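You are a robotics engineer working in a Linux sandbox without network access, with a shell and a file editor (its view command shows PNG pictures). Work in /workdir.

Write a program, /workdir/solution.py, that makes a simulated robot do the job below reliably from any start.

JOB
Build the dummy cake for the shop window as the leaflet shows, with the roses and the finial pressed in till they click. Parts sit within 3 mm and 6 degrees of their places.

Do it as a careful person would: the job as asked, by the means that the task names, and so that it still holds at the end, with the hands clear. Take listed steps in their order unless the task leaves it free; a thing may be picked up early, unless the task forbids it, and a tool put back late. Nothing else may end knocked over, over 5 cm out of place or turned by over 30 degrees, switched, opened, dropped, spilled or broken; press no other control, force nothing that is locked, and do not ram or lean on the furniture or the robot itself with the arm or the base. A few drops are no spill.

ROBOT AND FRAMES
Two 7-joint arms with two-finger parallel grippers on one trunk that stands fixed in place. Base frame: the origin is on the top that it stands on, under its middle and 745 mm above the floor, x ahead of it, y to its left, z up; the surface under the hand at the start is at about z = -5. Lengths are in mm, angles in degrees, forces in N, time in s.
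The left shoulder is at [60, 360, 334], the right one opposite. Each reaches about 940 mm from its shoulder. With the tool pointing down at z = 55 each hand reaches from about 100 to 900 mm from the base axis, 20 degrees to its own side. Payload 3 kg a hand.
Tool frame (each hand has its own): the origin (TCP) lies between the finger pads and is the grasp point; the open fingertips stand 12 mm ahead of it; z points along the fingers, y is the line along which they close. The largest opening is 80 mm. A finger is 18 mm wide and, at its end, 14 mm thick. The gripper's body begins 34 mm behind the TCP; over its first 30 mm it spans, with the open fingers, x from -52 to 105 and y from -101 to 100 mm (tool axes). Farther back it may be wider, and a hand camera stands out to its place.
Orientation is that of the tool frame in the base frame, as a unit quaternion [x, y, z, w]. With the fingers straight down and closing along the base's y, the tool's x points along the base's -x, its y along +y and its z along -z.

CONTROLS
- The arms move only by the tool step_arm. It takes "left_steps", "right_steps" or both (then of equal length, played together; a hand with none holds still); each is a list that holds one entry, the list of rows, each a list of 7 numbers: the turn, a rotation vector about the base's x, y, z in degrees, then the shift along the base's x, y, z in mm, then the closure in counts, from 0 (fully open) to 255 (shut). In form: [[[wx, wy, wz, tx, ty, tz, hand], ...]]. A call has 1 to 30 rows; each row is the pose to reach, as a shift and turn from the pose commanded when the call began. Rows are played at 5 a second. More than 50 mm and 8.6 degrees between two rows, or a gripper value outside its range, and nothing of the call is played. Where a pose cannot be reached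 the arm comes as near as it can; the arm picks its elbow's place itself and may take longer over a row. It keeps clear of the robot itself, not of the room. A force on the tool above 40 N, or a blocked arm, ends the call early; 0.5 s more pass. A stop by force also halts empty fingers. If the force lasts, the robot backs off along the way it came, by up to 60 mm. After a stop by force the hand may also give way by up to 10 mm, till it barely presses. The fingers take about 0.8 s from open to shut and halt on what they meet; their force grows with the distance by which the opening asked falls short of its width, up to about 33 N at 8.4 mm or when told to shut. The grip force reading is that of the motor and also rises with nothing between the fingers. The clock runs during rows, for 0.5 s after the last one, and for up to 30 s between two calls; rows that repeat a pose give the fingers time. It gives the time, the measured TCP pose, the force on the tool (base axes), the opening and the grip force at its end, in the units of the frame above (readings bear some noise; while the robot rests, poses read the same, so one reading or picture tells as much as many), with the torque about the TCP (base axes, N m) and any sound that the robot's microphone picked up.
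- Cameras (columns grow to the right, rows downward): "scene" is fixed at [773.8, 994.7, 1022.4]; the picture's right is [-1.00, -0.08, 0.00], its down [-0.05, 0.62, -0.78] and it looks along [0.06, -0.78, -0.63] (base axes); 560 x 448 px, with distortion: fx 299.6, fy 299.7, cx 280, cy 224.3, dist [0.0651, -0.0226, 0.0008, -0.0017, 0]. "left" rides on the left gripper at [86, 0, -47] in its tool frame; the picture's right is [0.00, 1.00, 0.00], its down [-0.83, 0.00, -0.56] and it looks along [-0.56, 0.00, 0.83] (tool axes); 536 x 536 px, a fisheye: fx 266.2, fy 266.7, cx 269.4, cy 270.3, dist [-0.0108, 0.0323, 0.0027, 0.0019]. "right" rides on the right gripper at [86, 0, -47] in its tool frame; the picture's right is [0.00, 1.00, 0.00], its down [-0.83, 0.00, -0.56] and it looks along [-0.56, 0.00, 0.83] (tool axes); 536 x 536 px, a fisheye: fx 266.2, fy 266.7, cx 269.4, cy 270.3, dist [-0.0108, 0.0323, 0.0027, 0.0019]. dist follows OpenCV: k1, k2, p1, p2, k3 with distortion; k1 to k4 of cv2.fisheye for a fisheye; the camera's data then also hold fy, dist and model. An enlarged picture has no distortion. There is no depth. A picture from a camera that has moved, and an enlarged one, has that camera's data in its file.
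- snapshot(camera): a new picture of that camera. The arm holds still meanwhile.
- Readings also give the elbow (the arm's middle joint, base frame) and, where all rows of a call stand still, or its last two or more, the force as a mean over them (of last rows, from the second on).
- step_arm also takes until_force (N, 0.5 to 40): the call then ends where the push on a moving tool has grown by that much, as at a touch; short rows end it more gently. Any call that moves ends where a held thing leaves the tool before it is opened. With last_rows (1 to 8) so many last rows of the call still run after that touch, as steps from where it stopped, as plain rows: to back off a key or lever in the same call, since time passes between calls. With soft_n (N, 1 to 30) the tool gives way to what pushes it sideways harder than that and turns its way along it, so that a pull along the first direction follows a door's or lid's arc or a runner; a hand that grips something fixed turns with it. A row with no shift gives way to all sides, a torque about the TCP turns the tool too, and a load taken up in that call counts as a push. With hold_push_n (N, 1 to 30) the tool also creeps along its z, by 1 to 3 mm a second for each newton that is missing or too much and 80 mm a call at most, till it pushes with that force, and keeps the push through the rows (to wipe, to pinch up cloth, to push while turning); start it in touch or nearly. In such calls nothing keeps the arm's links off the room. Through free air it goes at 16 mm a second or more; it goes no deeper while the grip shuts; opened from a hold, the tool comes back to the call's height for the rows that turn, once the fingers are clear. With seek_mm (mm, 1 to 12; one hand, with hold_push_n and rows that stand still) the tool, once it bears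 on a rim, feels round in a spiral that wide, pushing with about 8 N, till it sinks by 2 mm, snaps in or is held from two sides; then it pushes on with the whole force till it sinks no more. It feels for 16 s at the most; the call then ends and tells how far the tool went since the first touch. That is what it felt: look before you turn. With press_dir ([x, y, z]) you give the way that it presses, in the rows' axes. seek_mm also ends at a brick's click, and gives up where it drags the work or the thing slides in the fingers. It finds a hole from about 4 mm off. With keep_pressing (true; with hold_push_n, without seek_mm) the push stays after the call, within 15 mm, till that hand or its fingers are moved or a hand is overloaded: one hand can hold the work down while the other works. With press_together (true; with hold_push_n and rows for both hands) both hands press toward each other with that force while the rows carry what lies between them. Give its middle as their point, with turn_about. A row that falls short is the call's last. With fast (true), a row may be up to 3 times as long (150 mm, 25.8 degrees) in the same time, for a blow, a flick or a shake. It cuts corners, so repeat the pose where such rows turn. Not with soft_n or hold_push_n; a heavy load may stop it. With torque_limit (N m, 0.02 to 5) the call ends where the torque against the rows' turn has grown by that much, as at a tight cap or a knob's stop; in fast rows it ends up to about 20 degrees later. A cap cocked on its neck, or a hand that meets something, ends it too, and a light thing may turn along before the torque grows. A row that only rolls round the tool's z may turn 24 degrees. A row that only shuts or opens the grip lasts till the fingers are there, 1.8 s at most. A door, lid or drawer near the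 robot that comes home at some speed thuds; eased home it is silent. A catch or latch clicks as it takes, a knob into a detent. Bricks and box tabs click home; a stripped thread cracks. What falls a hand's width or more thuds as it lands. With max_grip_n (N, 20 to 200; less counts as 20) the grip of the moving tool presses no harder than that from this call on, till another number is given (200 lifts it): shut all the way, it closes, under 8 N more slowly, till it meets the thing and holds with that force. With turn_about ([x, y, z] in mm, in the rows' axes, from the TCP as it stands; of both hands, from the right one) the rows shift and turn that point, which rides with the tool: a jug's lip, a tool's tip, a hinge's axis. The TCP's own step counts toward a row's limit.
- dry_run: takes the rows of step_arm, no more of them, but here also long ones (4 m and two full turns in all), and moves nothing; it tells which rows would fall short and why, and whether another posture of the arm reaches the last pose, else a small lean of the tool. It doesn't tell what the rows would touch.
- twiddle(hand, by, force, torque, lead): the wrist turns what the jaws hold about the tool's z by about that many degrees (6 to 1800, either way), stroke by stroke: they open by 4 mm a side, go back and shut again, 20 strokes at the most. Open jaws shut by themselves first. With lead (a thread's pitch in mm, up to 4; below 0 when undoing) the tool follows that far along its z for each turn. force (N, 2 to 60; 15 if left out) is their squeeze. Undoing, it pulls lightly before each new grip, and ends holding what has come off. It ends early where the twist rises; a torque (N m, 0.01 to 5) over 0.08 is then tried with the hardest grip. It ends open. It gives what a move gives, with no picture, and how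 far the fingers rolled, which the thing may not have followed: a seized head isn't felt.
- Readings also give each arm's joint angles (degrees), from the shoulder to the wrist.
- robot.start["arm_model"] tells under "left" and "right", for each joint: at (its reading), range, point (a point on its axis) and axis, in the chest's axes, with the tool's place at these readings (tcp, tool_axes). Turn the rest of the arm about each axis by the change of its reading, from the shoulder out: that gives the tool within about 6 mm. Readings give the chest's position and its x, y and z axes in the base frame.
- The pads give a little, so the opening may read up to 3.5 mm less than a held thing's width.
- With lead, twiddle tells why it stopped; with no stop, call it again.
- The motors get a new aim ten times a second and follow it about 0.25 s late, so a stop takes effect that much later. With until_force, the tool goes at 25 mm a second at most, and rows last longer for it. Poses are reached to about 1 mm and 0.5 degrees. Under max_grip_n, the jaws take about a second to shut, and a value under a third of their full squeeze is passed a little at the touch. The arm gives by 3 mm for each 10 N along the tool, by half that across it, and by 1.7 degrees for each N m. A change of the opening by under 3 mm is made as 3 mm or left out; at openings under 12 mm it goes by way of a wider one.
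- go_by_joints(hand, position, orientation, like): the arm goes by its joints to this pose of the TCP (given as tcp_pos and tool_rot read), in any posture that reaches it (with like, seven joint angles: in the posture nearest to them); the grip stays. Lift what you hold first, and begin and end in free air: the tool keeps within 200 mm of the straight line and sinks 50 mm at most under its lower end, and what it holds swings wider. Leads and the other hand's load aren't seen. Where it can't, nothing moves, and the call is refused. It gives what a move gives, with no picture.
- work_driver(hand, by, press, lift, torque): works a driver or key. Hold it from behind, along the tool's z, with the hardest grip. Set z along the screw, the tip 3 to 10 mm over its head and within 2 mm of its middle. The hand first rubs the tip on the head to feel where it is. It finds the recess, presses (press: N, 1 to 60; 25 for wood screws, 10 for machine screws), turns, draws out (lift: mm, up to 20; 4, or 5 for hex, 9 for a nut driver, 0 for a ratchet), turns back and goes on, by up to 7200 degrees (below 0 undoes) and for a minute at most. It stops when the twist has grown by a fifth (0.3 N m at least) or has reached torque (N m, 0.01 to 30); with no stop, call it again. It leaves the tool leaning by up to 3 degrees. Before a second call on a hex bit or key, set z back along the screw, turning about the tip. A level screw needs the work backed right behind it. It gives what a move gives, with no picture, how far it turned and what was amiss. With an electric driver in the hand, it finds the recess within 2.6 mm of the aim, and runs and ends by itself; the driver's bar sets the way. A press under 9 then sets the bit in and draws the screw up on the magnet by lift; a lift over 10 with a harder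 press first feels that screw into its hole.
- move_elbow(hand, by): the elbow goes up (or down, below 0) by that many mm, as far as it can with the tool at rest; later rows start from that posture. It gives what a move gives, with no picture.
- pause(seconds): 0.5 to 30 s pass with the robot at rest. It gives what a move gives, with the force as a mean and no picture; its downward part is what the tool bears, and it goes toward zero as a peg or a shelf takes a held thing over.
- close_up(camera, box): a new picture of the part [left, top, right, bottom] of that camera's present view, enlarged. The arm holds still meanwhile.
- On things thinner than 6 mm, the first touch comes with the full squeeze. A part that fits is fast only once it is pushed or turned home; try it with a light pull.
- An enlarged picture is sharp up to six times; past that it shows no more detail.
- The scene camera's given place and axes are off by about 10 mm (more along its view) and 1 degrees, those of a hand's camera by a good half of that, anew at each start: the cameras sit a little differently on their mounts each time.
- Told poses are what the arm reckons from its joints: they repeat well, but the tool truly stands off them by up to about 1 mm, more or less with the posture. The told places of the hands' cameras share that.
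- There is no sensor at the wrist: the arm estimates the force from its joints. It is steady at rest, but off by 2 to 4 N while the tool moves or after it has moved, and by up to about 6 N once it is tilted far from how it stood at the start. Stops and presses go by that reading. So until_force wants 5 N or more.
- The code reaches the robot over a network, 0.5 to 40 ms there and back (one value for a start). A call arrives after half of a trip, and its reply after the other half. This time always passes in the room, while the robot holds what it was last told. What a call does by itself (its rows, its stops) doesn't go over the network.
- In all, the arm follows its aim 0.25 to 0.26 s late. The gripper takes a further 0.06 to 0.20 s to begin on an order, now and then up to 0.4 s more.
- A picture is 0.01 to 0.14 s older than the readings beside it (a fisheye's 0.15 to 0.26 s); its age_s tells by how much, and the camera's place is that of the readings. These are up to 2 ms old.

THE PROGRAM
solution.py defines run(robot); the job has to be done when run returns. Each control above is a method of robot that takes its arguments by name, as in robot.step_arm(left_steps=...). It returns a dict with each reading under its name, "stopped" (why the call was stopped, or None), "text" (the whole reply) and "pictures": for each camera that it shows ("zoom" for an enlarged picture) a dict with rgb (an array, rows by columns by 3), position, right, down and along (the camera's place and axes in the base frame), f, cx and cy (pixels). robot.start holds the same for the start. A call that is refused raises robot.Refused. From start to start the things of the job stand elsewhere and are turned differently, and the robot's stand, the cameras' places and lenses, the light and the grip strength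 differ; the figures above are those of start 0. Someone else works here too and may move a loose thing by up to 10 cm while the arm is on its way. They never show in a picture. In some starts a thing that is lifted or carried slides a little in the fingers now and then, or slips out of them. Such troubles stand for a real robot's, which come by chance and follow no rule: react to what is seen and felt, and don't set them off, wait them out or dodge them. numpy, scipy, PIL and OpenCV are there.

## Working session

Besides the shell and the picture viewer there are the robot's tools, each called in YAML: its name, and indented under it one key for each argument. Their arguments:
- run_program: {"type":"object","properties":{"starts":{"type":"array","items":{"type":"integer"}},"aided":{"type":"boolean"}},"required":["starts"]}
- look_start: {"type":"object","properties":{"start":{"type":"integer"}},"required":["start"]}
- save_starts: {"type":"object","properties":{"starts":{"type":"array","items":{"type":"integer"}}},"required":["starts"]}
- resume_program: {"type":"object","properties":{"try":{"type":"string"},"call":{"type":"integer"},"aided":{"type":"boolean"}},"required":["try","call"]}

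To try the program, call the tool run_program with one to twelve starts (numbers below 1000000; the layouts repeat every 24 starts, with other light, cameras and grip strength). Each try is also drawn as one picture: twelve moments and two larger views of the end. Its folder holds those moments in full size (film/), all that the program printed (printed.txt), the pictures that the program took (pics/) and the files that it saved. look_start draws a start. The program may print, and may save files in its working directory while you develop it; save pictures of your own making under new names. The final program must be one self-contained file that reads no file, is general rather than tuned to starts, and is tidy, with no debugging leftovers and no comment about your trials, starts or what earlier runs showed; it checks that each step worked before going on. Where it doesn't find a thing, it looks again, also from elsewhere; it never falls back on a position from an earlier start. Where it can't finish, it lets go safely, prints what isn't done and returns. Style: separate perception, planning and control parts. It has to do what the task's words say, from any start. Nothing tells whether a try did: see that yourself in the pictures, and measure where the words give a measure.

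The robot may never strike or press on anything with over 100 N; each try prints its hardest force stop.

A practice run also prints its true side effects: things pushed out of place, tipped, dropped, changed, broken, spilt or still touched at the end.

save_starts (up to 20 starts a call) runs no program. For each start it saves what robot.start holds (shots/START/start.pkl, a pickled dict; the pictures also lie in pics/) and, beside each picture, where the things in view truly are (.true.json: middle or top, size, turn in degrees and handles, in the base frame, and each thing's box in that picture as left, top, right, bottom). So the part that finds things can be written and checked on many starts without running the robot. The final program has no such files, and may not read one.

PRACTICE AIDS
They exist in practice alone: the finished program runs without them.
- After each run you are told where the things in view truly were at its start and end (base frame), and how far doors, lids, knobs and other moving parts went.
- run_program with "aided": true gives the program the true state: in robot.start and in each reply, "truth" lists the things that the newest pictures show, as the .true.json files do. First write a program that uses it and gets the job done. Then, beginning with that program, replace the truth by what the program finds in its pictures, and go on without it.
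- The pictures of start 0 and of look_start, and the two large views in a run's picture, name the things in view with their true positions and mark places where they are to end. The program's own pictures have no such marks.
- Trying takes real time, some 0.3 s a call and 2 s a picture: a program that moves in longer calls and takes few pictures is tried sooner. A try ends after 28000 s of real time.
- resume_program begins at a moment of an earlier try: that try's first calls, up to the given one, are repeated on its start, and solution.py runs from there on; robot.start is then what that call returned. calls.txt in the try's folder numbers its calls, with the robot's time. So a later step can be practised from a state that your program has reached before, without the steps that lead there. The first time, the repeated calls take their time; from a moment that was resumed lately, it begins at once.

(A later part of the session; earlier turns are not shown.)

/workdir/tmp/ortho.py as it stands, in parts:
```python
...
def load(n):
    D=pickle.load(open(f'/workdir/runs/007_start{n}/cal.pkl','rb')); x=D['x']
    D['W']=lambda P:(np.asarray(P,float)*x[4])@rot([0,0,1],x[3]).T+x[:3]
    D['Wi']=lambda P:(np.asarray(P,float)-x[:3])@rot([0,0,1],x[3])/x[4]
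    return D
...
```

View /workdir/runs/021_start51/film.png

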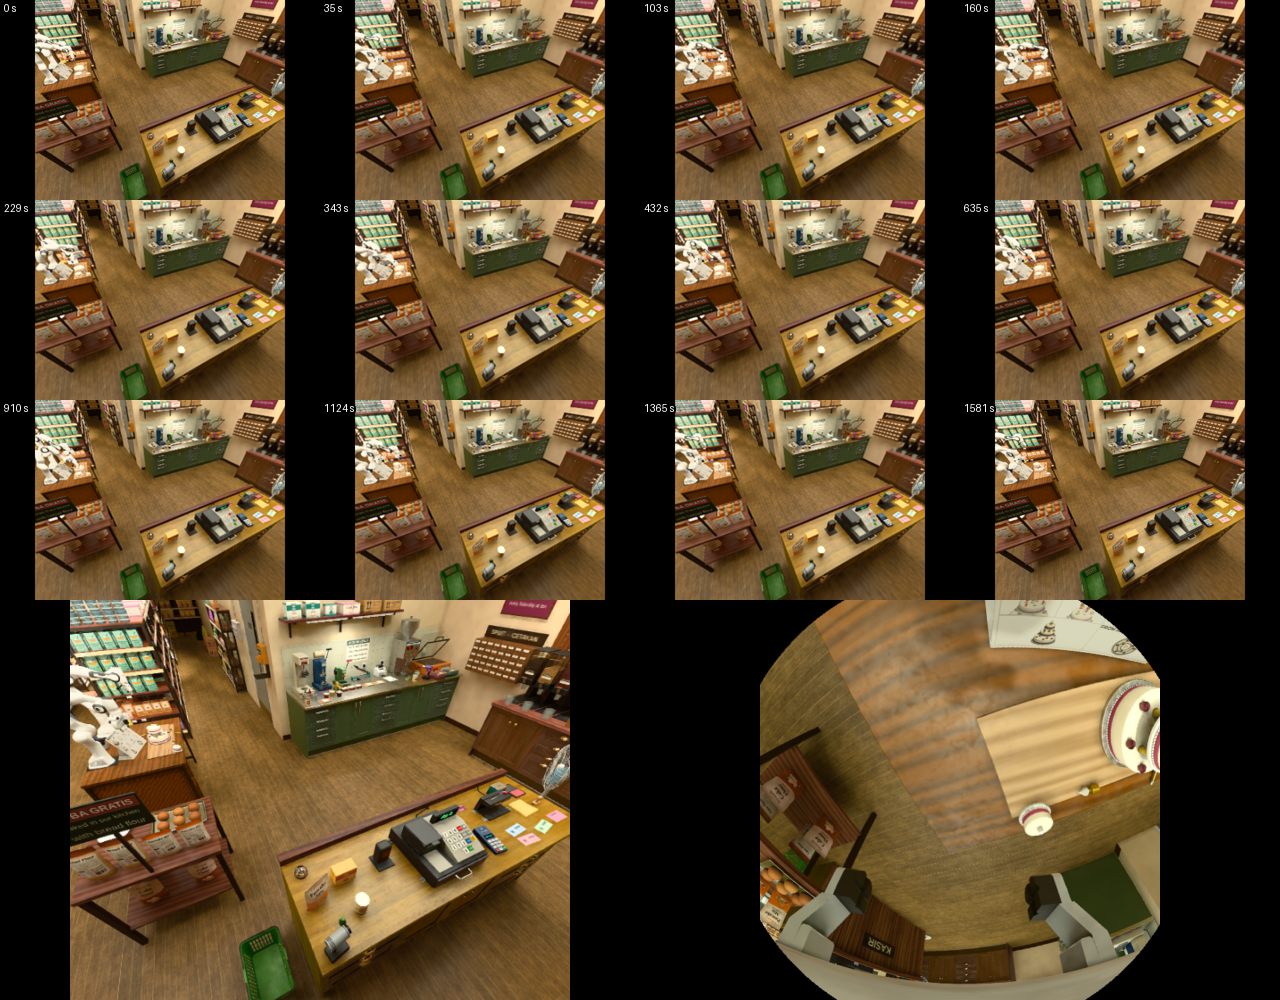

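```bash
cd /workdir; awk 'NR>=380' runs/021_start51/calls.txt | tr '\n' ';' | cut -c1-7000; echo; ls runs/021_start51/pics/*.png | xargs -n1 basename | tr '\n' ' '; cat runs/021_start51/pics/013_zoom.json; cat tmp/tile.py
```

```text
380 814.1 s step_arm;381 814.1 s close_up;382 814.3 s close_up;383 814.3 s close_up;384 816.3 s step_arm;385 817.0 s step_arm;386 820.3 s step_arm;387 821.6 s step_arm;388 823.6 s step_arm;389 823.6 s close_up;390 828.0 s step_arm;391 829.3 s go_by_joints;392 832.9 s step_arm;393 838.9 s step_arm;394 840.0 s go_by_joints;395 840.0 s close_up;396 841.7 s step_arm;397 843.0 s step_arm;398 846.3 s step_arm;399 847.4 s step_arm;400 849.9 s step_arm;401 849.9 s close_up;402 852.8 s step_arm;403 853.9 s step_arm;404 857.6 s step_arm;405 857.6 s close_up;406 857.8 s close_up;407 857.8 s close_up;408 859.8 s step_arm;409 860.5 s step_arm;410 863.6 s step_arm;411 865.3 s step_arm;412 867.2 s step_arm;413 867.2 s close_up;414 872.2 s step_arm;415 874.3 s go_by_joints;416 877.6 s step_arm;417 883.9 s step_arm;418 885.1 s go_by_joints;419 885.1 s close_up;420 886.9 s step_arm;421 888.0 s go_by_joints;422 890.0 s step_arm;423 891.3 s step_arm;424 894.6 s step_arm;425 895.7 s step_arm;426 898.2 s step_arm;427 898.2 s close_up;428 901.7 s step_arm;429 903.0 s go_by_joints;430 904.1 s step_arm;431 907.9 s step_arm;432 907.9 s close_up;433 908.0 s close_up;434 908.1 s close_up;435 910.1 s step_arm;436 910.9 s step_arm;437 914.0 s step_arm;438 915.5 s step_arm;439 917.4 s step_arm;440 917.4 s close_up;441 921.2 s step_arm;442 924.9 s step_arm;443 927.0 s go_by_joints;444 931.4 s step_arm;445 931.4 s close_up;446 933.5 s step_arm;447 935.0 s step_arm;448 938.3 s step_arm;449 939.4 s step_arm;450 941.9 s step_arm;451 941.9 s close_up;452 942.0 s close_up;453 946.7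 s step_arm;454 947.8 s step_arm;455 952.2 s step_arm;456 952.2 s close_up;457 952.3 s close_up;458 954.2 s step_arm;459 954.9 s step_arm;460 957.4 s step_arm;461 958.7 s step_arm;462 960.6 s step_arm;463 960.6 s close_up;464 964.8 s step_arm;465 968.5 s step_arm;466 970.4 s go_by_joints;467 973.8 s step_arm;468 975.1 s go_by_joints;469 976.4 s step_arm;470 976.4 s close_up;471 980.1 s step_arm;472 982.1 s go_by_joints;473 986.1 s step_arm;474 986.1 s close_up;475 988.2 s step_arm;476 989.5 s step_arm;477 992.9 s step_arm;478 994.0 s step_arm;479 996.5 s step_arm;480 996.5 s close_up;481 999.5 s step_arm;482 1000.6 s step_arm;483 1005.8 s step_arm;484 1005.8 s close_up;485 1006.4 s close_up;486 1006.4 s close_up;487 1008.2 s step_arm;488 1008.9 s step_arm;489 1012.2 s step_arm;490 1012.9 s step_arm;491 1013.6 s step_arm;492 1014.3 s step_arm;493 1015.0 s step_arm;494 1015.7 s step_arm;495 1016.6 s step_arm;496 1017.8 s step_arm;497 1019.7 s step_arm;498 1024.5 s step_arm;499 1026.6 s go_by_joints;500 1031.3 s step_arm;501 1036.6 s step_arm;502 1036.6 s close_up;503 1038.5 s step_arm;504 1040.2 s step_arm;505 1041.5 s step_arm;506 1044.8 s step_arm;507 1045.9 s step_arm;508 1048.4 s step_arm;509 1048.4 s close_up;510 1054.0 s step_arm;511 1055.3 s go_by_joints;512 1056.4 s step_arm;513 1060.4 s step_arm;514 1061.7 s go_by_joints;515 1061.7 s close_up;516 1061.9 s close_up;517 1062.0 s close_up;518 1063.9 s step_arm;519 1063.9 s close_up;520 1064.2 s close_up;521 1064.2 s close_up;522 1065.9 s step_arm;523 1066.6 s step_arm;524 1069.8 s step_arm;525 1070.5 s step_arm;526 1071.2 s step_arm;527 1071.9 s step_arm;528 1072.6 s step_arm;529 1073.9 s step_arm;530 1075.8 s step_arm;531 1079.7 s step_arm;532 1081.0 s go_by_joints;533 1084.5 s step_arm;534 1085.7 s go_by_joints;535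 1091.4 s step_arm;536 1092.7 s go_by_joints;537 1092.7 s close_up;538 1094.7 s step_arm;539 1096.0 s step_arm;540 1099.3 s step_arm;541 1100.6 s step_arm;542 1103.1 s step_arm;543 1105.1 s step_arm;544 1106.2 s go_by_joints;545 1108.1 s step_arm;546 1108.2 s close_up;547 1110.5 s step_arm;548 1110.5 s close_up;549 1123.8 s step_arm;550 1123.8 s close_up;551 1127.3 s step_arm;552 1127.3 s close_up;553 1150.4 s step_arm;554 1150.4 s close_up;555 1152.3 s step_arm;556 1152.3 s close_up;557 1165.2 s step_arm;558 1166.3 s go_by_joints;559 1169.1 s step_arm;560 1169.1 s close_up;561 1171.5 s step_arm;562 1171.5 s close_up;563 1193.6 s step_arm;564 1193.6 s close_up;565 1195.4 s step_arm;566 1195.4 s close_up;567 1217.2 s step_arm;568 1218.4 s go_by_joints;569 1218.4 s close_up;570 1221.3 s step_arm;571 1221.4 s close_up;572 1240.5 s step_arm;573 1241.8 s go_by_joints;574 1251.3 s step_arm;575 1252.7 s go_by_joints;576 1252.7 s close_up;577 1254.7 s step_arm;578 1254.7 s close_up;579 1281.9 s step_arm;580 1292.2 s step_arm;581 1293.5 s go_by_joints;582 1293.5 s close_up;583 1295.5 s step_arm;584 1295.5 s close_up;585 1322.5 s step_arm;586 1323.8 s go_by_joints;587 1333.9 s step_arm;588 1335.3 s go_by_joints;589 1335.3 s close_up;590 1337.3 s step_arm;591 1337.3 s close_up;592 1365.1 s step_arm;593 1374.5 s step_arm;594 1375.8 s go_by_joints;595 1375.8 s close_up;596 1377.8 s step_arm;597 1377.8 s close_up;598 1404.2 s step_arm;599 1406.2 s go_by_joints;600 1413.5 s step_arm;601 1414.6 s go_by_joints;602 1414.7 s close_up;603 1417.0 s step_arm;604 1418.7 s step_arm;605 1420.2 s step_arm;606 1423.5 s step_arm;607 1424.8 s step_arm;608 1427.3 s step_arm;609 1429.0 s step_arm;610 1430.8 s step_arm;611 1430.8 s close_up;612 1433.1 s step_arm;613 1434.3 s go_by_joints;614 1434.3 s close_up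;615 1445.5 s step_arm;616 1445.5 s close_up;617 1447.5 s step_arm;618 1447.5 s close_up;619 1459.5 s step_arm;620 1459.5 s close_up;621 1461.6 s step_arm;622 1461.7 s close_up;623 1470.0 s step_arm;624 1470.0 s close_up;625 1472.5 s step_arm;626 1472.6 s close_up;627 1491.1 s step_arm;628 1492.4 s go_by_joints;629 1502.9 s step_arm;630 1504.2 s go_by_joints;631 1504.2 s close_up;632 1505.6 s step_arm;633 1505.6 s close_up;634 1521.7 s step_arm;635 1523.8 s go_by_joints;636 1534.7 s step_arm;637 1536.0 s go_by_joints;638 1536.0 s close_up;639 1537.4 s step_arm;640 1537.4 s close_up;641 1552.5 s step_arm;642 1554.5 s go_by_joints;643 1564.8 s step_arm;644 1566.0 s go_by_joints;645 1566.0 s close_up;646 1567.4 s step_arm;647 1567.4 s close_up;648 1579.5 s step_arm;649 1580.9 s go_by_joints;

000_left.png 000_right.png 000_scene.png 001_left.png 002_right.png 010_right.png 012_right.png 013_zoom.png 014_zoom.png 015_zoom.png 016_zoom.png 017_zoom.png 019_right.png 020_zoom.png 022_zoom.png 023_zoom.png 024_zoom.png 025_zoom.png 027_zoom.png 030_zoom.png 032_zoom.png 035_zoom.png 040_left.png 041_zoom.png 042_zoom.png 043_zoom.png 044_zoom.png 045_zoom.png 049_left.png 050_zoom.png 051_zoom.png 052_zoom.png 053_zoom.png 054_zoom.png 056_zoom.png 059_zoom.png 062_zoom.png 065_zoom.png 072_zoom.png 079_zoom.png 087_zoom.png 088_zoom.png 089_zoom.png 091_zoom.png 092_zoom.png 093_zoom.png 110_zoom.png 117_zoom.png 125_zoom.png 126_zoom.png 127_zoom.png 144_zoom.png 152_zoom.png 161_zoom.png 162_zoom.png 163_zoom.png 181_zoom.png 188_zoom.png 198_zoom.png 200_zoom.png 205_zoom.png 212_zoom.png 219_zoom.png 220_zoom.png 221_zoom.png 224_zoom.png 225_zoom.png 226_zoom.png 242_zoom.png 250_zoom.png 259_zoom.png 261_zoom.png 266_zoom.png 272_zoom.png 281_zoom.png 283_zoom.png 287_zoom.png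 293_zoom.png 298_zoom.png 299_zoom.png 300_zoom.png 315_zoom.png 322_zoom.png 332_zoom.png 334_zoom.png 336_zoom.png 339_zoom.png 342_zoom.png 345_zoom.png 349_zoom.png 352_zoom.png 358_zoom.png 367_zoom.png 369_zoom.png 372_zoom.png 374_zoom.png 376_zoom.png 379_zoom.png 384_zoom.png 390_zoom.png 396_zoom.png 397_zoom.png 398_zoom.png 413_zoom.png 420_zoom.png 424_zoom.png 425_zoom.png 426_zoom.png 433_zoom.png 439_zoom.png 445_zoom.png 449_zoom.png 450_zoom.png 451_zoom.png 458_zoom.png 464_zoom.png 472_zoom.png 477_zoom.png 478_zoom.png 479_zoom.png 486_zoom.png 491_zoom.png 497_zoom.png 498_zoom.png 502_zoom.png 503_zoom.png 510_zoom.png 517_zoom.png 521_zoom.png 527_zoom.png 531_zoom.png 532_zoom.png 533_zoom.png 550_zoom.png 557_zoom.png 563_zoom.png 564_zoom.png 565_zoom.png 567_zoom.png 568_zoom.png 569_zoom.png 586_zoom.png 595_zoom.png 597_zoom.png 600_zoom.png 602_zoom.png 604_zoom.png 606_zoom.png 610_zoom.png 612_zoom.png 615_zoom.png 617_zoom.png 620_zoom.png 622_zoom.png 627_zoom.png 629_zoom.png 634_zoom.png 636_zoom.png 641_zoom.png 643_zoom.png 648_zoom.png 650_zoom.png 655_zoom.png 664_zoom.png 667_zoom.png 670_zoom.png 672_zoom.png 674_zoom.png 676_zoom.png 678_zoom.png 680_zoom.png 685_zoom.png 687_zoom.png 693_zoom.png 695_zoom.png 700_zoom.png 702_zoom.png {"position": [549.5, -483.5, 424.5], "right": [0.0512, 0.9987, 0.0001], "down": [0.9602, -0.0493, 0.2751], "along": [0.2747, -0.0139, -0.9614], "f": 577.8, "cx": -407.9, "cy": 477.7, "age_s": 0.175}import sys,cv2,numpy as np
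out=sys.argv[1]; n=int(sys.argv[2]); sz=int(sys.argv[3]); fs=sys.argv[4:]
ims=[]
for f in fs:
    a=cv2.imread(f); s=sz/max(a.shape[:2]); a=cv2.resize(a,None,fx=s,fy=s,interpolation=cv2.INTER_AREA if s<1 else cv2.INTER_CUBIC)
    b=np.zeros((sz,sz,3),np.uint8); b[:a.shape[0],:a.shape[1]]=a[:sz,:sz]
    cv2.putText(b,f.split('/')[-1][:-4],(3,14),0,0.5,(255,255,0),1); ims.append(b)
while len(ims)%n: ims.append(np.zeros((sz,sz,3),np.uint8))
cv2.imwrite(out,np.vstack([np.hstack(ims[i:i+n]) for i in range(0,len(ims),n)]))
```

```bash
cd /workdir; cat src/g_planner.py
```

```text
# ======================================================================================
# Planning: free space, grips and routes
# ======================================================================================

def balls(radius, *axes):
    return grid(*axes, [radius])


# The hand as balls (x, y, z, radius) in the tool's frame; a finger's y counts from its pad.
FINGER = np.vstack([balls(0, np.linspace(-8.8, 8.8, 5), [0, 7, 14], [12.4]),
                    balls(0, [-8.8, 0, 8.8], [0, 7, 14], [3, -6]),
                    balls(5, [-5.5, 5.5], [15], [-16]), balls(5, [-5.5, 5.5], [5, 21.5], [-29])])
BODY = np.vstack([balls(12, [-10, 10], np.linspace(-90, 90, 13), [-46]),
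                  balls(27, [0], np.linspace(-78, 78, 6), [-75]),
                  balls(12, [-42, -27], [-30, -10, 10, 30], [-54]),
                  balls(17, [-37], [-25, 0, 25], [-82]),
                  balls(17, [93], [0], [-58]), balls(12, [42, 66], [0], [-64]),
                  balls(54, [0], [0], [-125, -170]), balls(26, [0], [-72, 72], [-135])])
WRIST = [(-100, 65), (-215, 50), (-250, 50)]        # balls on the tool's z: where, and the radius
# The forearm's balls: the share of the way to the wrist, the offset to the side, the radius.
FOREARM = [(0, 0, 100), (0.25, 0, 100), (0.5, 0, 90), (0.75, 0, 85), (0.8, 65, 50),
           (1, 0, 70), (1, 70, 60), (1, -70, 60)]
PAD_MIDDLE = 3.0 * Z
HOVER = 75.0        # from this height over a grip the fingers clear every loose part
RETREAT = 45.0      # from this height over a part's place, the part or the open fingers are clear
RELEASE = 24.0      # the fingers open by this much to let go, so that nothing clings to a pad

# Where the pads can take a part: heights over its foot, and its thickness there. It is put
# in its place by the first; the others serve to fetch it.
GRIP_PLACES = {"pink rose": [(28.5, 22.4), (24.5, 22.4), (4, 5)],
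               "yellow rose": [(28.5, 22.4), (24.5, 22.4), (4, 5)],
               "pillar": [(45, 15.8), (39, 15.8), (29, 15.8), (17, 19.3), (60, 19.3)],
               "finial": [(17, 27.2), (14, 27.2), (41.5, 25.4)],
               "middle tier": [(69, 15.6)], "top tier": [(59.6, 14.8)]}

# A grip's lean is the angle from the tool's x, where the camera is, to the gripped part's
# foot. With these leans the camera sees the foot, and the hand can stand the part upright.
SETTING_LEANS = [30, 40, 45, 50, 55, 60, 65, 75, 90]


@dataclass(eq=False)
class Move:
    """A pose for an arm's tool, with the posture and the opening that go with it."""
    arm: object
    tool: np.ndarray
    posture: np.ndarray
    width: float = 80.0
    cost: float = 0.0

    def raised(self, height):
        tool = shifted(self.tool, height * Z)
        return replace(self, tool=tool, posture=self.arm.chain.converge(tool[None], self.posture[None])[0][0])


@dataclass(eq=False)
class Place:
    """Where a part belongs."""
    part: Part
    entry: float        # how far over its place the part first meets its hole, pins or post
    marks: list         # things of known place that show next to it
    yaw: float = 0.0    # of a tier: the heading of one of the pillars under it
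    clicks: bool = False


def socket_places(kit, name, face, pattern):
    shape = kit.shapes[name]
    mark = kit.shapes["rose socket" if shape.is_rose else "pillar socket"]
    return [Place(Part(shape, mouth - shape.seat * Z, Z), shape.seat, [Part(mark, mouth, Z)], clicks=shape.is_rose)
            for mouth in carry(face, kit.scale * pattern)]


def tier_place(kit, name, pillars):
    shoulder = pillars[0].shape.seat + kit.scale * PILLAR_HEIGHT
    foot = np.mean([pillar.at(shoulder) for pillar in pillars], axis=0)
    return Place(Part(kit.shapes[name], foot, Z), pillars[0].shape.length - shoulder, pillars,
                 yaw=heading(pillars[0].foot - foot))


def finial_place(kit, tier):
    return Place(Part(kit.shapes["finial"], tier.at(tier.shape.seat), Z),
                 tier.shape.length - tier.shape.seat, [tier], clicks=True)


def grip_places(shape):
    return shape.scale * np.array(GRIP_PLACES[shape.name])


def grip_axes(axes, closings, leans):
    """The tool's axes for grips across parts' axes."""
    leans = np.radians(leans)[..., None]
    x = -axes * np.cos(leans) - np.cross(closings, axes) * np.sin(leans)
    return np.stack(np.broadcast_arrays(x, closings, np.cross(x, closings)), -1)


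def grip_poses(rotations, points, shifts):
    """Poses with the pads' middle at the points, then shifted (sideways, up) along the pads."""
    closings = rotations[..., 1]
    up = unit(Z - closings * closings[..., 2:])
    return pose(rotations, points - rotations @ PAD_MIDDLE
                + shifts[..., :1] * np.cross(up, closings) + shifts[..., 1:] * up)


def span_between_pads(part, point, closings):
    """For level closing directions through a point: the middle and the thickness of as much
    of a part as comes between the pads."""
    z = np.c_[np.linspace(0.1, part.shape.length - 0.1, 40)]
    skin = carry(part.frame, ring(part.shape.radius_at(z), np.arange(0, 360, 20), z).reshape(-1, 3)) - point
    depths = np.where(abs(np.cross(Z, closings) @ skin.T) < 10.5, closings @ skin.T, 0)
    return point + closings * (depths.max(1) + depths.min(1))[:, None] / 2, np.ptp(depths, axis=1)


def grip_options(part):
    """Ways to grip a part, as arrays: the tool's poses, the part's thickness between the
    pads, the lean (-1 if the grip only serves to fetch the part) and how unsafe the grip is."""
    shape, options = part.shape, []
    level = frame_along(part.axis, Z + 1e-3 * X)
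    shifts = grid([0], [0]) if shape.is_tier else grid([0, -4, 4], [0, 2, 3.5, 5, 6.5, 8])

    def add(rotations, points, thickness, leans, risk):
        i, k = grid(range(len(rotations)), range(len(shifts))).astype(int).T
        points = np.broadcast_to(points, (len(rotations), 3))[i]
        tools = grip_poses(rotations[i], points, shifts[k])
        thickness, leans, risk = (np.broadcast_to(a, len(rotations))[i] for a in (thickness, leans, risk))
        risk = risk + (norm(shifts[k]) / 6) ** 4 + norm(shifts[k]) / 10 + 6 * tools[:, 2, 1] ** 2
        leans = np.where((tools[:, :3, :3] @ PAD_MIDDLE + tools[:, :3, 3] - points) @ part.axis > -1, leans, -1)
        sane = (tools[:, 2, 2] < -0.38) & (abs(tools[:, 2, 1]) < 0.6)
        options.append((tools[sane], thickness[sane], leans[sane], risk[sane]))

    # across the axis
    for place, (height, thickness) in enumerate(grip_places(shape)):
        leans = [90] if shape.is_tier else range(0, 360, 15) if place else SETTING_LEANS
        rolls, leans = grid(np.arange(0, 360, 15), leans).T
        add(grip_axes(part.axis, ring(1, rolls) @ level.T, leans), part.at(height), thickness,
            -1 if place else leans, 0.5 * max(0, place - 1) + 3 * (thickness < 6))
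    if not shape.is_tier:
        # end to end
        rolls, ends = grid(np.arange(-42, 43, 6), [1, -1]).T
        closings, ahead = ends[:, None] * part.axis, -ring(1, rolls) @ level.T
        add(np.stack([np.cross(closings, ahead), closings, ahead], -1), part.centre, shape.length,
            -1, 1 + shape.length / 20)
        # askew
        rotations = np.array([tool_down(*angles) for angles in grid(range(0, 360, 10), range(-40, 41, 10))])
        points, thickness = span_between_pads(part, part.at(grip_places(shape)[1, 0]), rotations[..., 1])
        add(rotations, points, thickness, -1, shape.length / 30 * (1 + 3.5 * (rotations[..., 1] @ part.axis) ** 2))
    return [np.concatenate(column) for column in zip(*options)]


def cheapest(costs, assess, limit=np.inf):
    """The cheapest move. assess turns a batch of indices into moves, adding to their costs."""
    best = None
    for chosen in np.split(np.argsort(costs), [120, 360, *range(800, len(costs), 800)]):
        chosen = chosen[costs[chosen] < limit - 0.3]
        if not len(chosen):
            break
        for move in assess(chosen):
            if move.cost < limit:
                best, limit = move, move.cost
    return best


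class Planner:
    DETOUR, RISKY = 8.0, 16.0       # costs: of a regrip, and of a grip that is better avoided
    GIVE = 5.0      # as a last resort, a finger may push a small loose part this far aside

    def __init__(self, scene, failed_grips=()):
        self.scene, self.kit, self.failed_grips = scene, scene.kit, list(failed_grips)
        kit, leaflet, half = scene.kit, scene.leaflet, scene.leaflet.half_width + 4
        self.blocks = [(inverse(kit.frame), block * kit.scale) for block in (kit.table, BOARD, RACK)]
        self.blocks += [(inverse(leaflet.frame), np.array([[-8, -half, 0], [2, half, leaflet.HEIGHT * half]])),
                        (inverse(leaflet.stand), np.array([[-220, -half, -9], [0, half, 0]]))]

    def gap(self, spheres, ignore=(), ground=True, give=0.0):
        """The least distance of each set of balls from the things on the table, up to 60 mm.
        Small loose parts are taken to give way by the given distance."""
        points, radii = spheres[..., :3].reshape(-1, 3), spheres[..., 3].ravel()
        gaps = np.full(len(points), 60.0)
        for into, (low, high) in self.blocks[0 if ground else 3:]:
            out = abs(carry(into, points) - (low + high) / 2) - (high - low) / 2
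            gaps = np.minimum(gaps, norm(np.maximum(out, 0)) + np.minimum(out.max(1), 0) - radii)
        low, high = (points - radii[:, None]).min(0, initial=1e6), (points + radii[:, None]).max(0, initial=-1e6)
        for part in [self.kit.bottom_tier] + self.scene.loose + self.scene.built:
            reach = np.hypot(part.shape.length / 2, part.shape.radius) + 25
            if part not in ignore and norm(np.clip(part.centre, low, high) - part.centre) < reach:
                near = np.nonzero(norm(points - part.centre) - radii < reach)[0]
                slack = give * (part in self.scene.loose and not part.shape.is_tier) - 0.5
                gaps[near] = np.minimum(gaps[near], part.distance(points[near]) - radii[near] + slack)
        return gaps.reshape(spheres.shape[:-1]).min(-1)

    @staticmethod
    def hand_balls(tools, widths, stride=1):
        finger = FINGER[::stride] + np.multiply.outer(np.broadcast_to(widths, len(tools)) / 2, [[0, 1, 0, 0]])
        local = np.concatenate([finger, finger * [1, -1, 1, 1], np.tile(BODY[::stride], (len(tools), 1, 1))], 1)
        return np.concatenate([carry(tools, local[..., :3]), local[..., 3:]], 2)

    @staticmethod
    def load_balls(tools, held):
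        shape = held.shape
        if shape.is_tier:
            points = carry(held.frame, ring(shape.radius - 8, np.arange(0, 360, 20), np.c_[[8, 40]]).reshape(-1, 3))
            radii = np.full(len(points), 10.0)
        else:
            points, radii = held.balls()
        return np.insert(carry(tools, points), 3, radii, 2)

    @staticmethod
    def arm_balls(arm, postures):
        tools, places, axes = arm.chain.forward(postures)
        elbow, wrist, across = places[:, 3], places[:, 5], axes[:, 5]
        points = [elbow + share * (wrist - elbow) + aside * across for share, aside, _ in FOREARM]
        points += [carry(tools, [[0, 0, z]])[:, 0] for z, _ in WRIST]
        return np.insert(np.stack(points, 1), 3, [ball[-1] for ball in FOREARM + WRIST], 2)

    def arm_gap(self, arm, postures, tools):
        """How far an arm's links stay from the things on the table, and arm and hand from
        the other arm."""
        other = arm.other
        others = np.vstack([self.arm_balls(other, other.joints)[0], self.hand_balls(other.pose[None], 80)[0, ::3]])
        links = self.arm_balls(arm, postures)
        mine = np.concatenate([links, self.hand_balls(tools, 80)[:, ::3]], 1)[:, :, None]
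        apart = norm(mine[..., :3] - others[:, :3]) - mine[..., 3] - others[:, 3]
        return np.minimum(self.gap(links), apart.min((1, 2), initial=60) - 15)

    def assess(self, arm, tools, widths, costs, ignore=(), margin=0.0, rise=HOVER, give=0.0):
        """Yields the index and the move for each pose that the arm can come down to."""
        widths, costs = np.broadcast_to(widths, len(tools)), np.broadcast_to(costs, len(tools))

        def hand_gap(height, give=0.0):
            return self.gap(self.hand_balls(shifted(tools[k], height * Z), widths[k]), ignore, give=give) - margin

        k = np.nonzero(norm(tools[:, :3, 3] - 200 * tools[:, :3, 2] - arm.chain.shoulder) < 800)[0]
        for height in 0, 4, 14, 30:
            k = k[hand_gap(height, give) > 0.3]
        if not len(k):
            return
        postures, strain = arm.chain.solve(tools[k])
        k, postures, strain = (a[np.isfinite(strain)] for a in (k, postures, strain))
        if not len(k):
            return
        strain += arm.chain.converge(shifted(tools[k], rise * Z), postures)[1]
        room, beside = self.arm_gap(arm, postures, tools[k]), np.min([hand_gap(h) for h in (4, 14, 30)], axis=0)
        total = (costs[k] + strain / 2 + np.exp(-hand_gap(0) / 2) + 6 * np.exp(-beside / 1.3) + np.exp(-room / 15)
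                 + abs(tools[k, 1, 3] - arm.chain.shoulder[1]) / 600)
        for i in np.nonzero(np.isfinite(total) & (room > 3))[0]:
            yield k[i], Move(arm, tools[k[i]], postures[i], widths[k[i]], total[i])

    def choose(self, arm, tools, widths=80.0, costs=0.0, **options):
        return min((move for _, move in self.assess(arm, tools, widths, costs, **options)),
                   key=lambda move: move.cost, default=None)

    def setting(self, arm, held, foot, yaws=range(0, 360, 10), margin=0.0):
        """How the arm can stand a part, given in the tool's frame, upright on a spot."""
        if held.axis[2] > -0.4 or abs(held.axis[1]) > 0.3 or held.axis[0] > 0.3:
            return None
        rotations = turn(Z, yaws) @ swing(held.axis, Z)
        width = grip_places(held.shape)[0, 1] + RELEASE
        return self.choose(arm, pose(rotations, foot - rotations @ held.foot), width, margin=margin, rise=RETREAT)

    def lean_costs(self, arm, shape, foot):
        """For each lean that will do: how hard it is to stand such a part on a spot with it."""
        costs = {}
        for lean in [90] if shape.is_tier else SETTING_LEANS:
            axis = -turn(Y, -lean) @ X
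            held = Part(shape, PAD_MIDDLE - axis * grip_places(shape)[0, 0], axis)
            move = self.setting(arm, held, foot, np.arange(0, 360, 15), margin=2 if shape.name == "pillar" else 0.5)
            if move:
                costs[lean] = move.cost + (max(0, 70 - lean) / 25) ** 2
        return costs

    def grip(self, arm, part, lean_costs, limit=np.inf, like=None):
        """The best grip on a part. One whose lean has no cost given is charged the detour
        of laying the part down and gripping it anew. One that is like a failed grip, or
        unlike a given one, costs more."""
        tools, thickness, leans, risk = grip_options(part)
        tilt = angle_between(tools[:, :3, 2], -Z)
        to_level = abs(90 - angle_between(tools[:, :3, 2], part.axis))
        direct = np.array([lean_costs.get(lean, np.inf) for lean in leans])
        detour = self.DETOUR + tilt / 60 + np.minimum((to_level / 40) ** 4, 4 + to_level / 30)
        costs = risk + np.minimum(direct, detour)
        for tool in self.failed_grips:
            costs += 2 * (unlikeness(tools, tool) < 25)
        if like is not None:
            costs += np.minimum(unlikeness(tools, like) / 20, 2)
        i, spare = grid(range(len(tools)), [9, 4.5]).T
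        i = i.astype(int)
        tools, widths, costs = tools[i], np.minimum(thickness[i] + spare, 80), costs[i] + 1.2 * (spare < 9)

        def assess(k):
            k = k[self.gap(self.hand_balls(tools[k], widths[k], stride=12), [part], give=self.GIVE) > 0]
            hand = self.hand_balls(tools[k], widths[k])
            k = k[(part.distance(hand[..., :3]) - hand[..., 3]).min(1) > 0.5]
            return [move for _, move in self.assess(arm, tools[k], widths[k], costs[k], [part], give=self.GIVE)]

        return cheapest(costs, assess, limit)

    def pick(self, parts, lean_costs, limit=np.inf):
        """The part that is easiest to take, with one of the arms that have lean costs, and the grip."""
        best = None, None
        for part, arm in product(parts, lean_costs):
            move = self.grip(arm, part, lean_costs[arm], limit)
            if move:
                best, limit = (part, move), move.cost
        return best

    def clearing(self, parts, lean_costs, limit):
        """A loose part to move away, so that one of these can be taken at less than the limit,
        and the grip on it."""
        small = [part for part in self.scene.loose if not part.shape.is_tier]
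        for count, part in product((1, 2, 4, None), parts):
            near = sorted((p for p in (small if count else self.scene.loose) if p is not part),
                          key=lambda p: norm(p.centre - part.centre) - 2 * p.centre[2])[:count]
            cleared = copy(self.scene)
            cleared.loose = [p for p in cleared.loose if p not in near]
            _, wished = Planner(cleared, self.failed_grips).pick([part], lean_costs, limit)
            if wished:
                hand = self.hand_balls(shifted(wished.tool, np.c_[[0, 14, 30]] * Z), wished.width)
                blockers = [p for p in near if (p.distance(hand[..., :3]) - hand[..., 3]).min() < 3]
                blocker, move = self.pick(blockers, dict.fromkeys(lean_costs, {}), limit)
                if move:
                    return blocker, move
        return None

    def free_spots(self, radius):
        """Level places with nothing near them, and a cost for each."""
        spots = self.kit.at(grid(np.arange(-200, 121, 20), np.arange(-533, 534, 26), [0]))
        spots[:, 2] = self.kit.ground(spots)
        around = self.kit.ground(spots[:, None] + ring(radius, np.arange(0, 360, 20)))
        spots = spots[(abs(around - spots[:, 2:]) > 1).sum(1) < 2]
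        room = self.gap(np.insert(spots + 10 * Z, 3, radius, 1)[:, None], ground=False)
        costs = (self.kit.at(RACK[1])[2] - spots[:, 2]) / 20 + np.exp(-room / 15)
        return spots[room > 3], costs[room > 3]

    def laying(self, arm, held, lean_costs):
        """How to lay a held part down so that it can be gripped with one of these leans."""
        shape = held.shape
        height, thickness = grip_places(shape)[0]
        spots, spot_costs = self.free_spots(max(shape.length / 2, shape.radius) + 12)
        spot_costs = spot_costs + norm(spots - arm.pose[:3, 3]) / 500
        if shape.is_tier:
            moves = (self.setting(arm, held, spot) for spot in spots[np.argsort(spot_costs)])
            return next(filter(None, moves), None)
        k, yaws, leans = grid(np.argsort(spot_costs)[:60], np.arange(0, 360, 30) + self.kit.yaw,
                              [lean for lean in lean_costs if lean <= 60] or [45]).T
        k, axes = k.astype(int), ring(1, yaws)
        centres = spots[k] + (shape.radius + 0.5) * Z
        costs = spot_costs[k] + [lean_costs.get(lean, 0) for lean in leans]
        regrips = grip_poses(grip_axes(axes, np.cross(Z, axes), leans),
                             centres + (height - shape.length / 2) * axes, np.array([0, 15.0 - shape.radius]))
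        slope = 90 - angle_between(held.axis, Z)

        def lay_for(chosen):
            fits = sorted(self.assess(arm, regrips[chosen], thickness + 30, costs[chosen]),
                          key=lambda fit: fit[1].cost)[:12]
            if not fits:
                return []
            i, share, roll = grid(range(len(fits)), np.linspace(0, 1, 1 + int(abs(slope) / 14)),
                                  [0, -30, 30, -15, 15] if abs(held.axis[1]) > 0.1 else [0]).T
            i = i.astype(int)
            j = chosen[[index for index, _ in fits]][i]
            tips = np.radians(-slope * share)[:, None]
            aims = axes[j] * np.cos(tips) + Z * np.sin(tips)
            rotations = (frame_along(aims, 1e-3 * axes[j] * np.sign(tips) - Z) @ turn(Z, roll)
                         @ frame_along(held.axis, Z + 1e-3 * X).T)
            rests = centres[j] - (hover(shape, self.kit.ground, np.hstack([centres[j], aims]))[:, None] - 1) * Z
            tools, width = pose(rotations, rests - rotations @ held.centre), min(arm.width + RELEASE, 80)
            hand = self.hand_balls(tools, width)
            falls = np.maximum(spots[k[j], 2] + 1 - (hand[..., 2] - hand[..., 3]).min(1), 0)
            total = np.array([move.cost for _, move in fits])[i] + abs(slope * share) / 8 + abs(roll) / 30 + falls
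            return [move for _, move in self.assess(arm, shifted(tools, falls[:, None] * Z), width, total)]

        return cheapest(costs + 2, lay_for)

    def pressing(self, arms, part):
        """A pose with the shut fingertips just over a built part."""
        tools = pose([tool_down(yaw) for yaw in range(-90, 91, 30)], part.at(part.shape.length + 15))
        moves = [self.choose(arm, tools, 0, ignore=[part], rise=RETREAT) for arm in arms]
        return min(filter(None, moves), key=lambda move: move.cost, default=None)

    def showing(self, arm):
        """A pose in which the other hand's camera can see a held tier from below."""
        return self.choose(arm, pose([tool_down(yaw) for yaw in range(-90, 91, 30)], [430, 0, 460]), rise=0)

    def lookout(self, arm, targets, from_above=False, from_below=False):
        """A place to the side from which an arm's camera sees some points past the other hand,
        and across that hand's own line of sight."""
        elevations, distance = ([45], 200) if from_above else ([-30], 290) if from_below else ([18, 26, 34], 410)
        azimuths, elevations, dips = grid(np.arange(45, 136, 15), elevations, [12, 28]).T
        eyes = (targets[0] if from_below else self.kit.centre) + ring(distance, self.kit.yaw + arm.side * azimuths)
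        eyes[:, 2] = targets[0][2] + norm((eyes - targets[0])[:, :2]) * np.tan(np.radians(elevations))
        tools = np.array([arm.viewpoint(tool_down(heading(targets[0] - eye), pitch), eye)
                          for eye, pitch in zip(eyes, elevations + dips - 56)])
        sights = unit(eyes[:, None] - targets)
        points = targets + np.geomspace(6, 250, 24)[:, None, None, None] * sights
        points = points.swapaxes(0, 1).reshape(len(eyes), -1, 3)
        hand = self.hand_balls(arm.other.pose[None], arm.other.width)[0]
        clear = np.minimum(self.gap(np.insert(points + 12 * Z, 3, 0, 2), ground=False),
                           (norm(points[:, :, None] - hand[:, :3]) - hand[:, 3]).min((1, 2)))
        along = abs(sights[:, 0] @ unit(arm.other.eye - targets[0]))
        costs = 12 * np.exp(-np.maximum(clear, -3) / 3) + 6 * along ** 4 + norm(eyes - arm.eye) / 400
        return self.choose(arm, tools, costs=costs, margin=25, rise=0)

    def overlook(self, arm, point, used):
        """A place from which an arm's camera looks down on a point, apart from those used."""
        azimuths, yaws = grid(np.arange(0, 360, 45), np.arange(-135, 136, 45)).T
        sights = ring(0.37, azimuths, 0.93)
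        eyes = point + 290 * sights
        tools = np.array([arm.viewpoint(tool_down(yaw, 15 + 15 * np.cos(np.radians(azimuth - yaw))), eye)
                          for azimuth, yaw, eye in zip(azimuths, yaws, eyes)])
        clear = self.gap(np.insert(point + sights[:, None] * np.arange(70, 290, 20)[:, None], 3, 0, 2))
        turns = norm(turn_vector(tools[:, :3, :3] @ arm.pose[:3, :3].T))
        costs = 6 * np.exp(-np.maximum(clear, -10) / 20) + turns / 60 + norm(eyes - arm.eye) / 300
        costs += sum(10 * np.exp(-(norm(eyes - eye) / 110) ** 2) for eye in used)
        return self.choose(arm, tools, costs=costs, margin=25, rise=0)

    def route(self, move):
        """Postures on the way to a move: the lowest arch that keeps well clear of everything,
        or else the one with the most room."""
        arm, best, least = move.arm, None, -14
        for level in 0, 140, 200, 270, 340, 410, 480:
            stops = [arm.joints, *(arm.chain.lifted(end, level) for end in (arm.joints, move.posture)), move.posture]
            way = np.vstack([np.linspace(a, b, int(abs(b - a).max() / 2) + 2) for a, b in zip(stops, stops[1:])])
            tools = arm.chain.forward(way)[0]
            gaps = np.minimum(self.gap(self.hand_balls(tools, arm.width)), self.arm_gap(arm, way, tools) + 15)
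            if arm.held:
                gaps = np.minimum(gaps, self.gap(self.load_balls(tools, arm.held)))
            wanted = np.min([np.minimum(gaps[end] - 3 + norm(way - way[end]) / 2, 22) for end in (0, -1)], axis=0)
            spare = (gaps - wanted).min()
            if spare > 0:
                return stops[1:]
            if spare > least and (gaps > np.minimum(wanted, 6)).all():
                best, least = stops[1:], spare
        return best
```

```bash
cd /workdir; P=runs/021_start51/pics; python3 tmp/tile.py tmp/a.png 4 380 $P/586_zoom.png $P/595_zoom.png $P/597_zoom.png $P/600_zoom.png $P/602_zoom.png $P/604_zoom.png $P/606_zoom.png $P/610_zoom.png $P/620_zoom.png $P/655_zoom.png $P/664_zoom.png $P/667_zoom.png; cat $P/586_zoom.json; echo; cat $P/655_zoom.json
```

```text
{"position": [712.3, 117.2, 100.3], "right": [0.9795, 0.2011, -0.0005], "down": [0.0917, -0.4438, 0.8914], "along": [0.179, -0.8732, -0.4532], "f": 510.8, "cx": 245.5, "cy": 428.1, "age_s": 0.194}
{"position": [731.3, -298.0, 157.4], "right": [-0.54, -0.8164, -0.2046], "down": [-0.7624, 0.3713, 0.53], "along": [-0.3567, 0.4421, -0.8229], "f": 537.8, "cx": 224.3, "cy": 328.7, "age_s": 0.186}
```

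View /workdir/tmp/a.png

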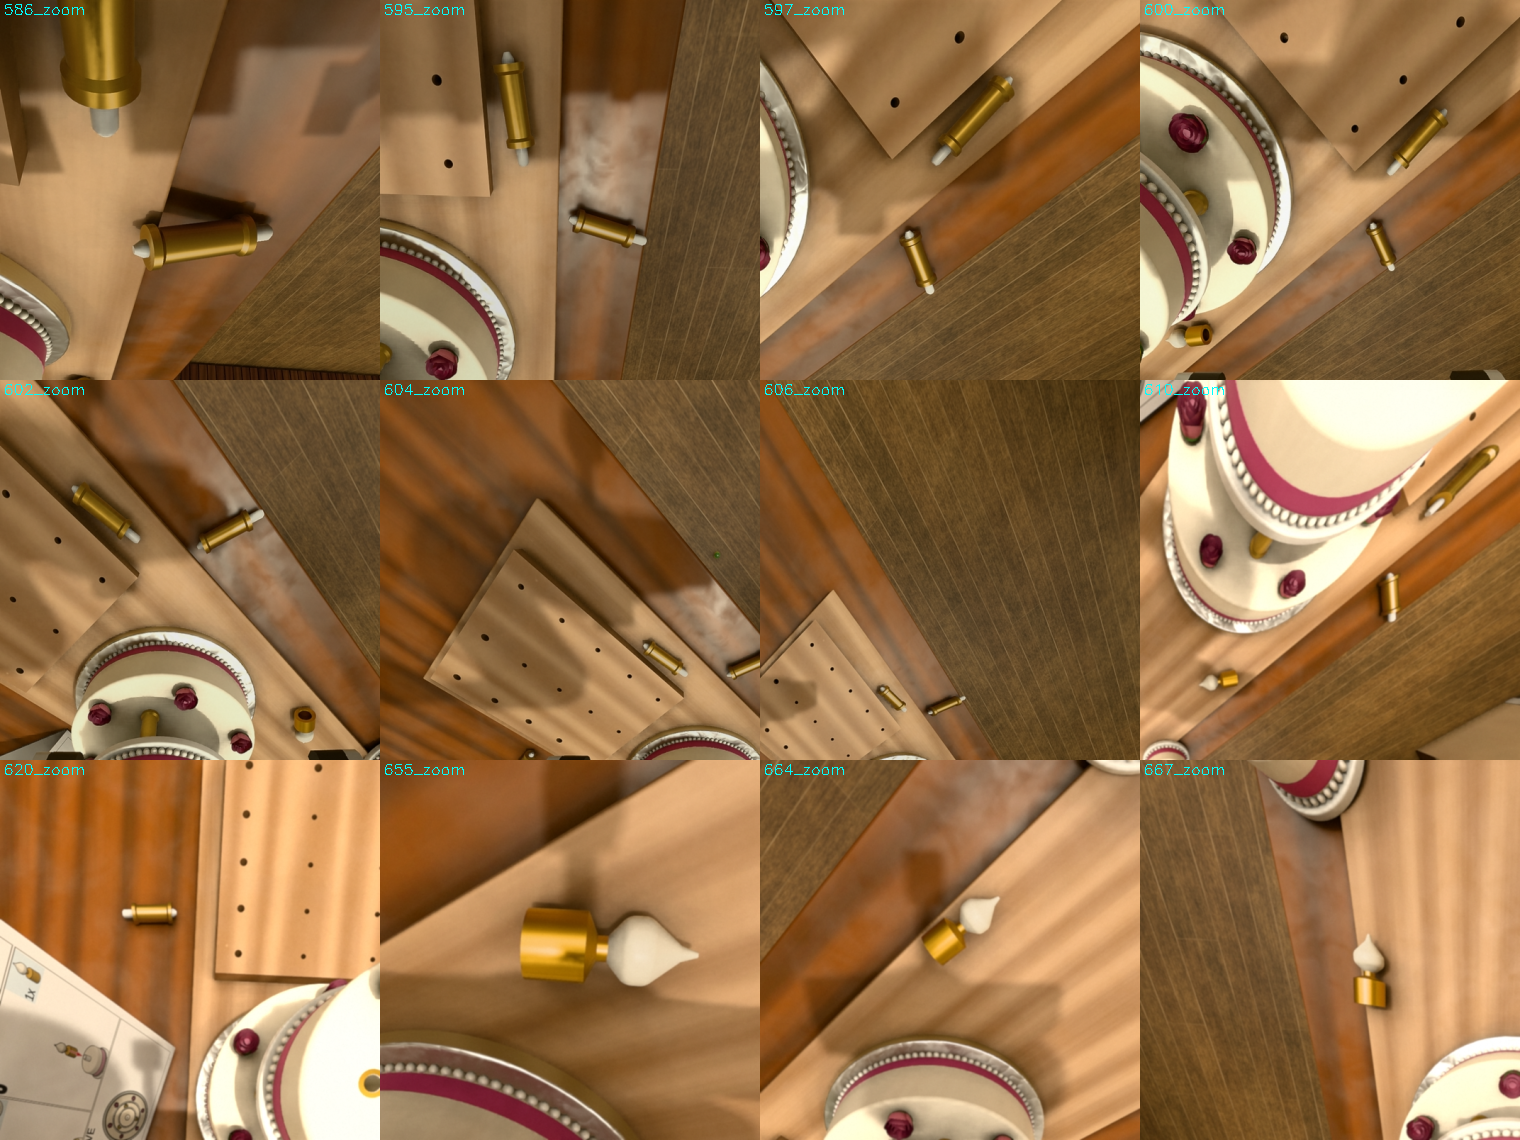

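```bash
cd /workdir; P=runs/021_start51/pics; python3 tmp/tile.py tmp/a.png 4 380 $P/000_scene.png $P/001_left.png $P/002_right.png $P/010_right.png $P/027_zoom.png $P/030_zoom.png $P/032_zoom.png $P/035_zoom.png $P/056_zoom.png $P/059_zoom.png $P/062_zoom.png $P/065_zoom.png; ls shots | head -30; ls shots/3 shots/3/pics
```

```text
0
1
10
11
12
13
14
15
16
17
18
19
2
20
21
22
23
3
4
5
6
7
8
9
shots/3:
pics
start.pkl

shots/3/pics:
000_left.json
000_left.png
000_left.true.json
000_right.json
000_right.png
000_right.true.json
000_scene.json
000_scene.png
000_scene.true.json
```

View /workdir/tmp/a.png

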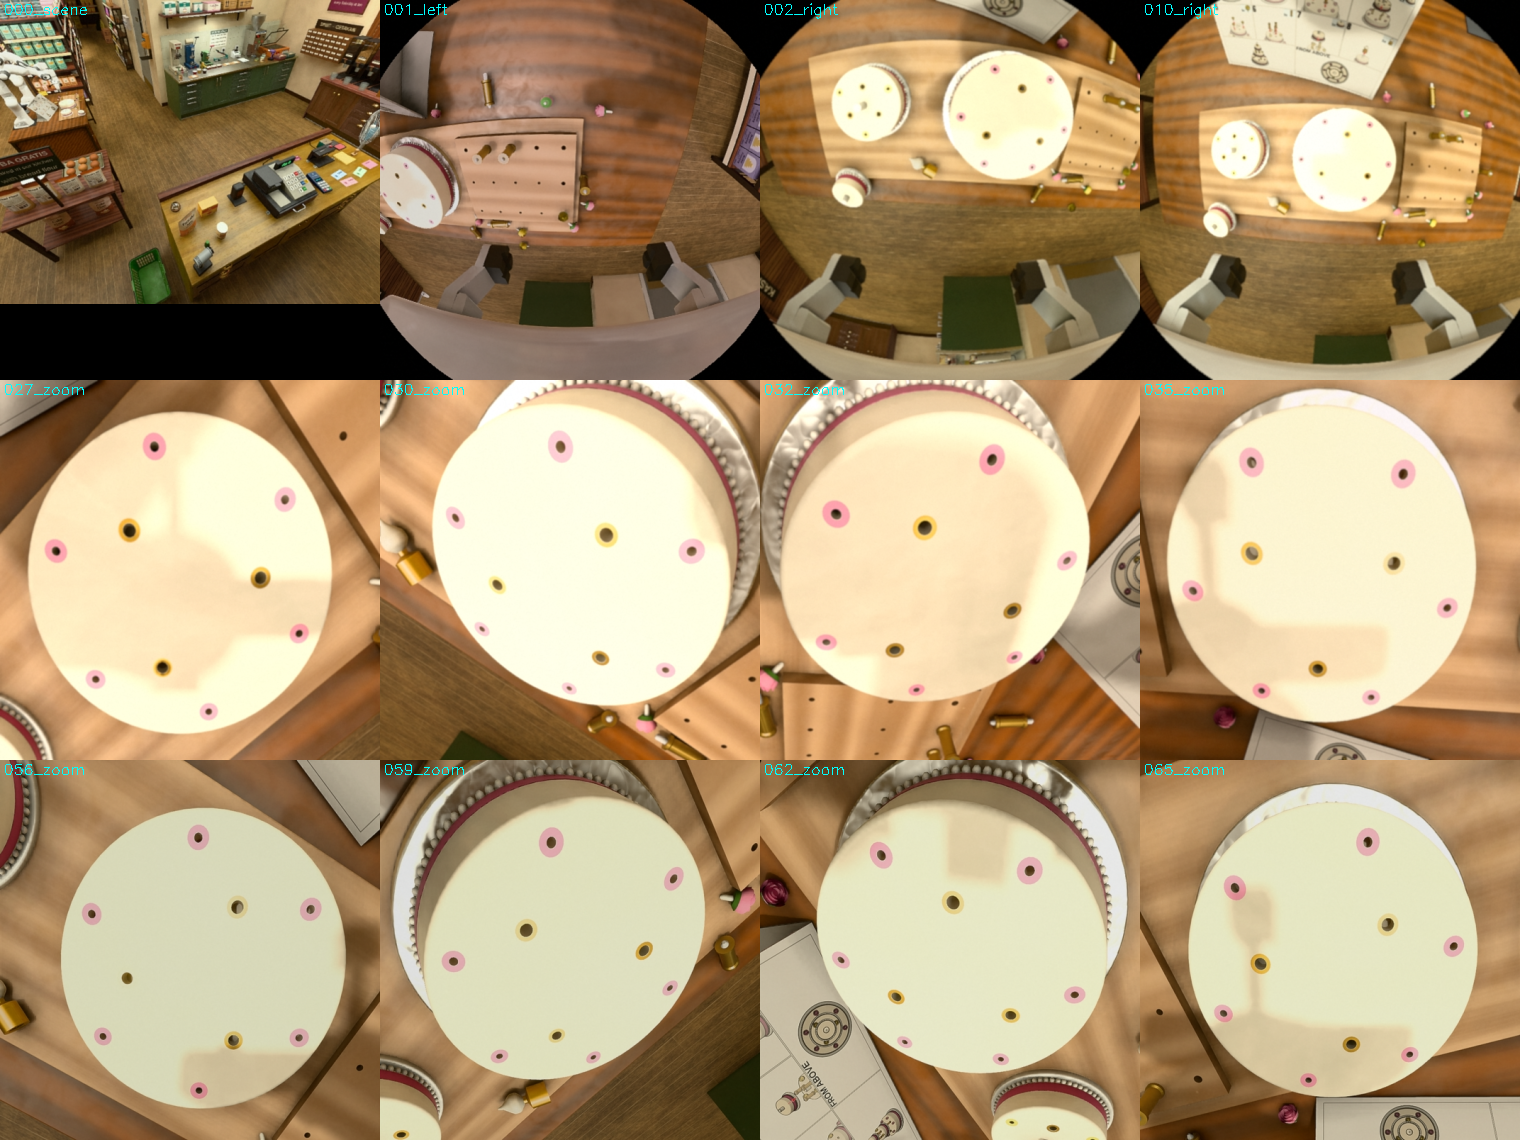

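```bash
cd /workdir; cat > tmp/spot.py <<'E'
import sys,glob,json,cv2,numpy as np
run=sys.argv[1]; p=np.array([float(a) for a in sys.argv[2:5]]); R=float(sys.argv[5]) if len(sys.argv)>5 else 70
ims=[]
for f in sorted(glob.glob(f'runs/{run}/pics/*_zoom.json')):
    j=json.load(open(f)); d=p-np.array(j['position']); z=d@j['along']
    if z<20: continue
    u=j['cx']+j['f']*(d@j['right'])/z; v=j['cy']+j['f']*(d@j['down'])/z
    a=cv2.imread(f[:-4]+'png'); h,w=a.shape[:2]
    if -10<u<w+10 and -10<v<h+10:
        r=j['f']*R/z; s=150/r
        b=cv2.warpAffine(a,np.array([[s,0,150-s*u],[0,s,150-s*v]]),(300,300),flags=cv2.INTER_CUBIC)
        cv2.putText(b,f.split('/')[-1][:-5],(3,14),0,0.5,(255,255,0),1); ims.append(b)
n=5
while len(ims)%n: ims.append(np.zeros((300,300,3),np.uint8))
cv2.imwrite('tmp/a.png',np.vstack([np.hstack(ims[i:i+n]) for i in range(0,len(ims),n)]))
E
python3 tmp/spot.py 021_start51 800 133 4 80
```

```text
(no output)
```

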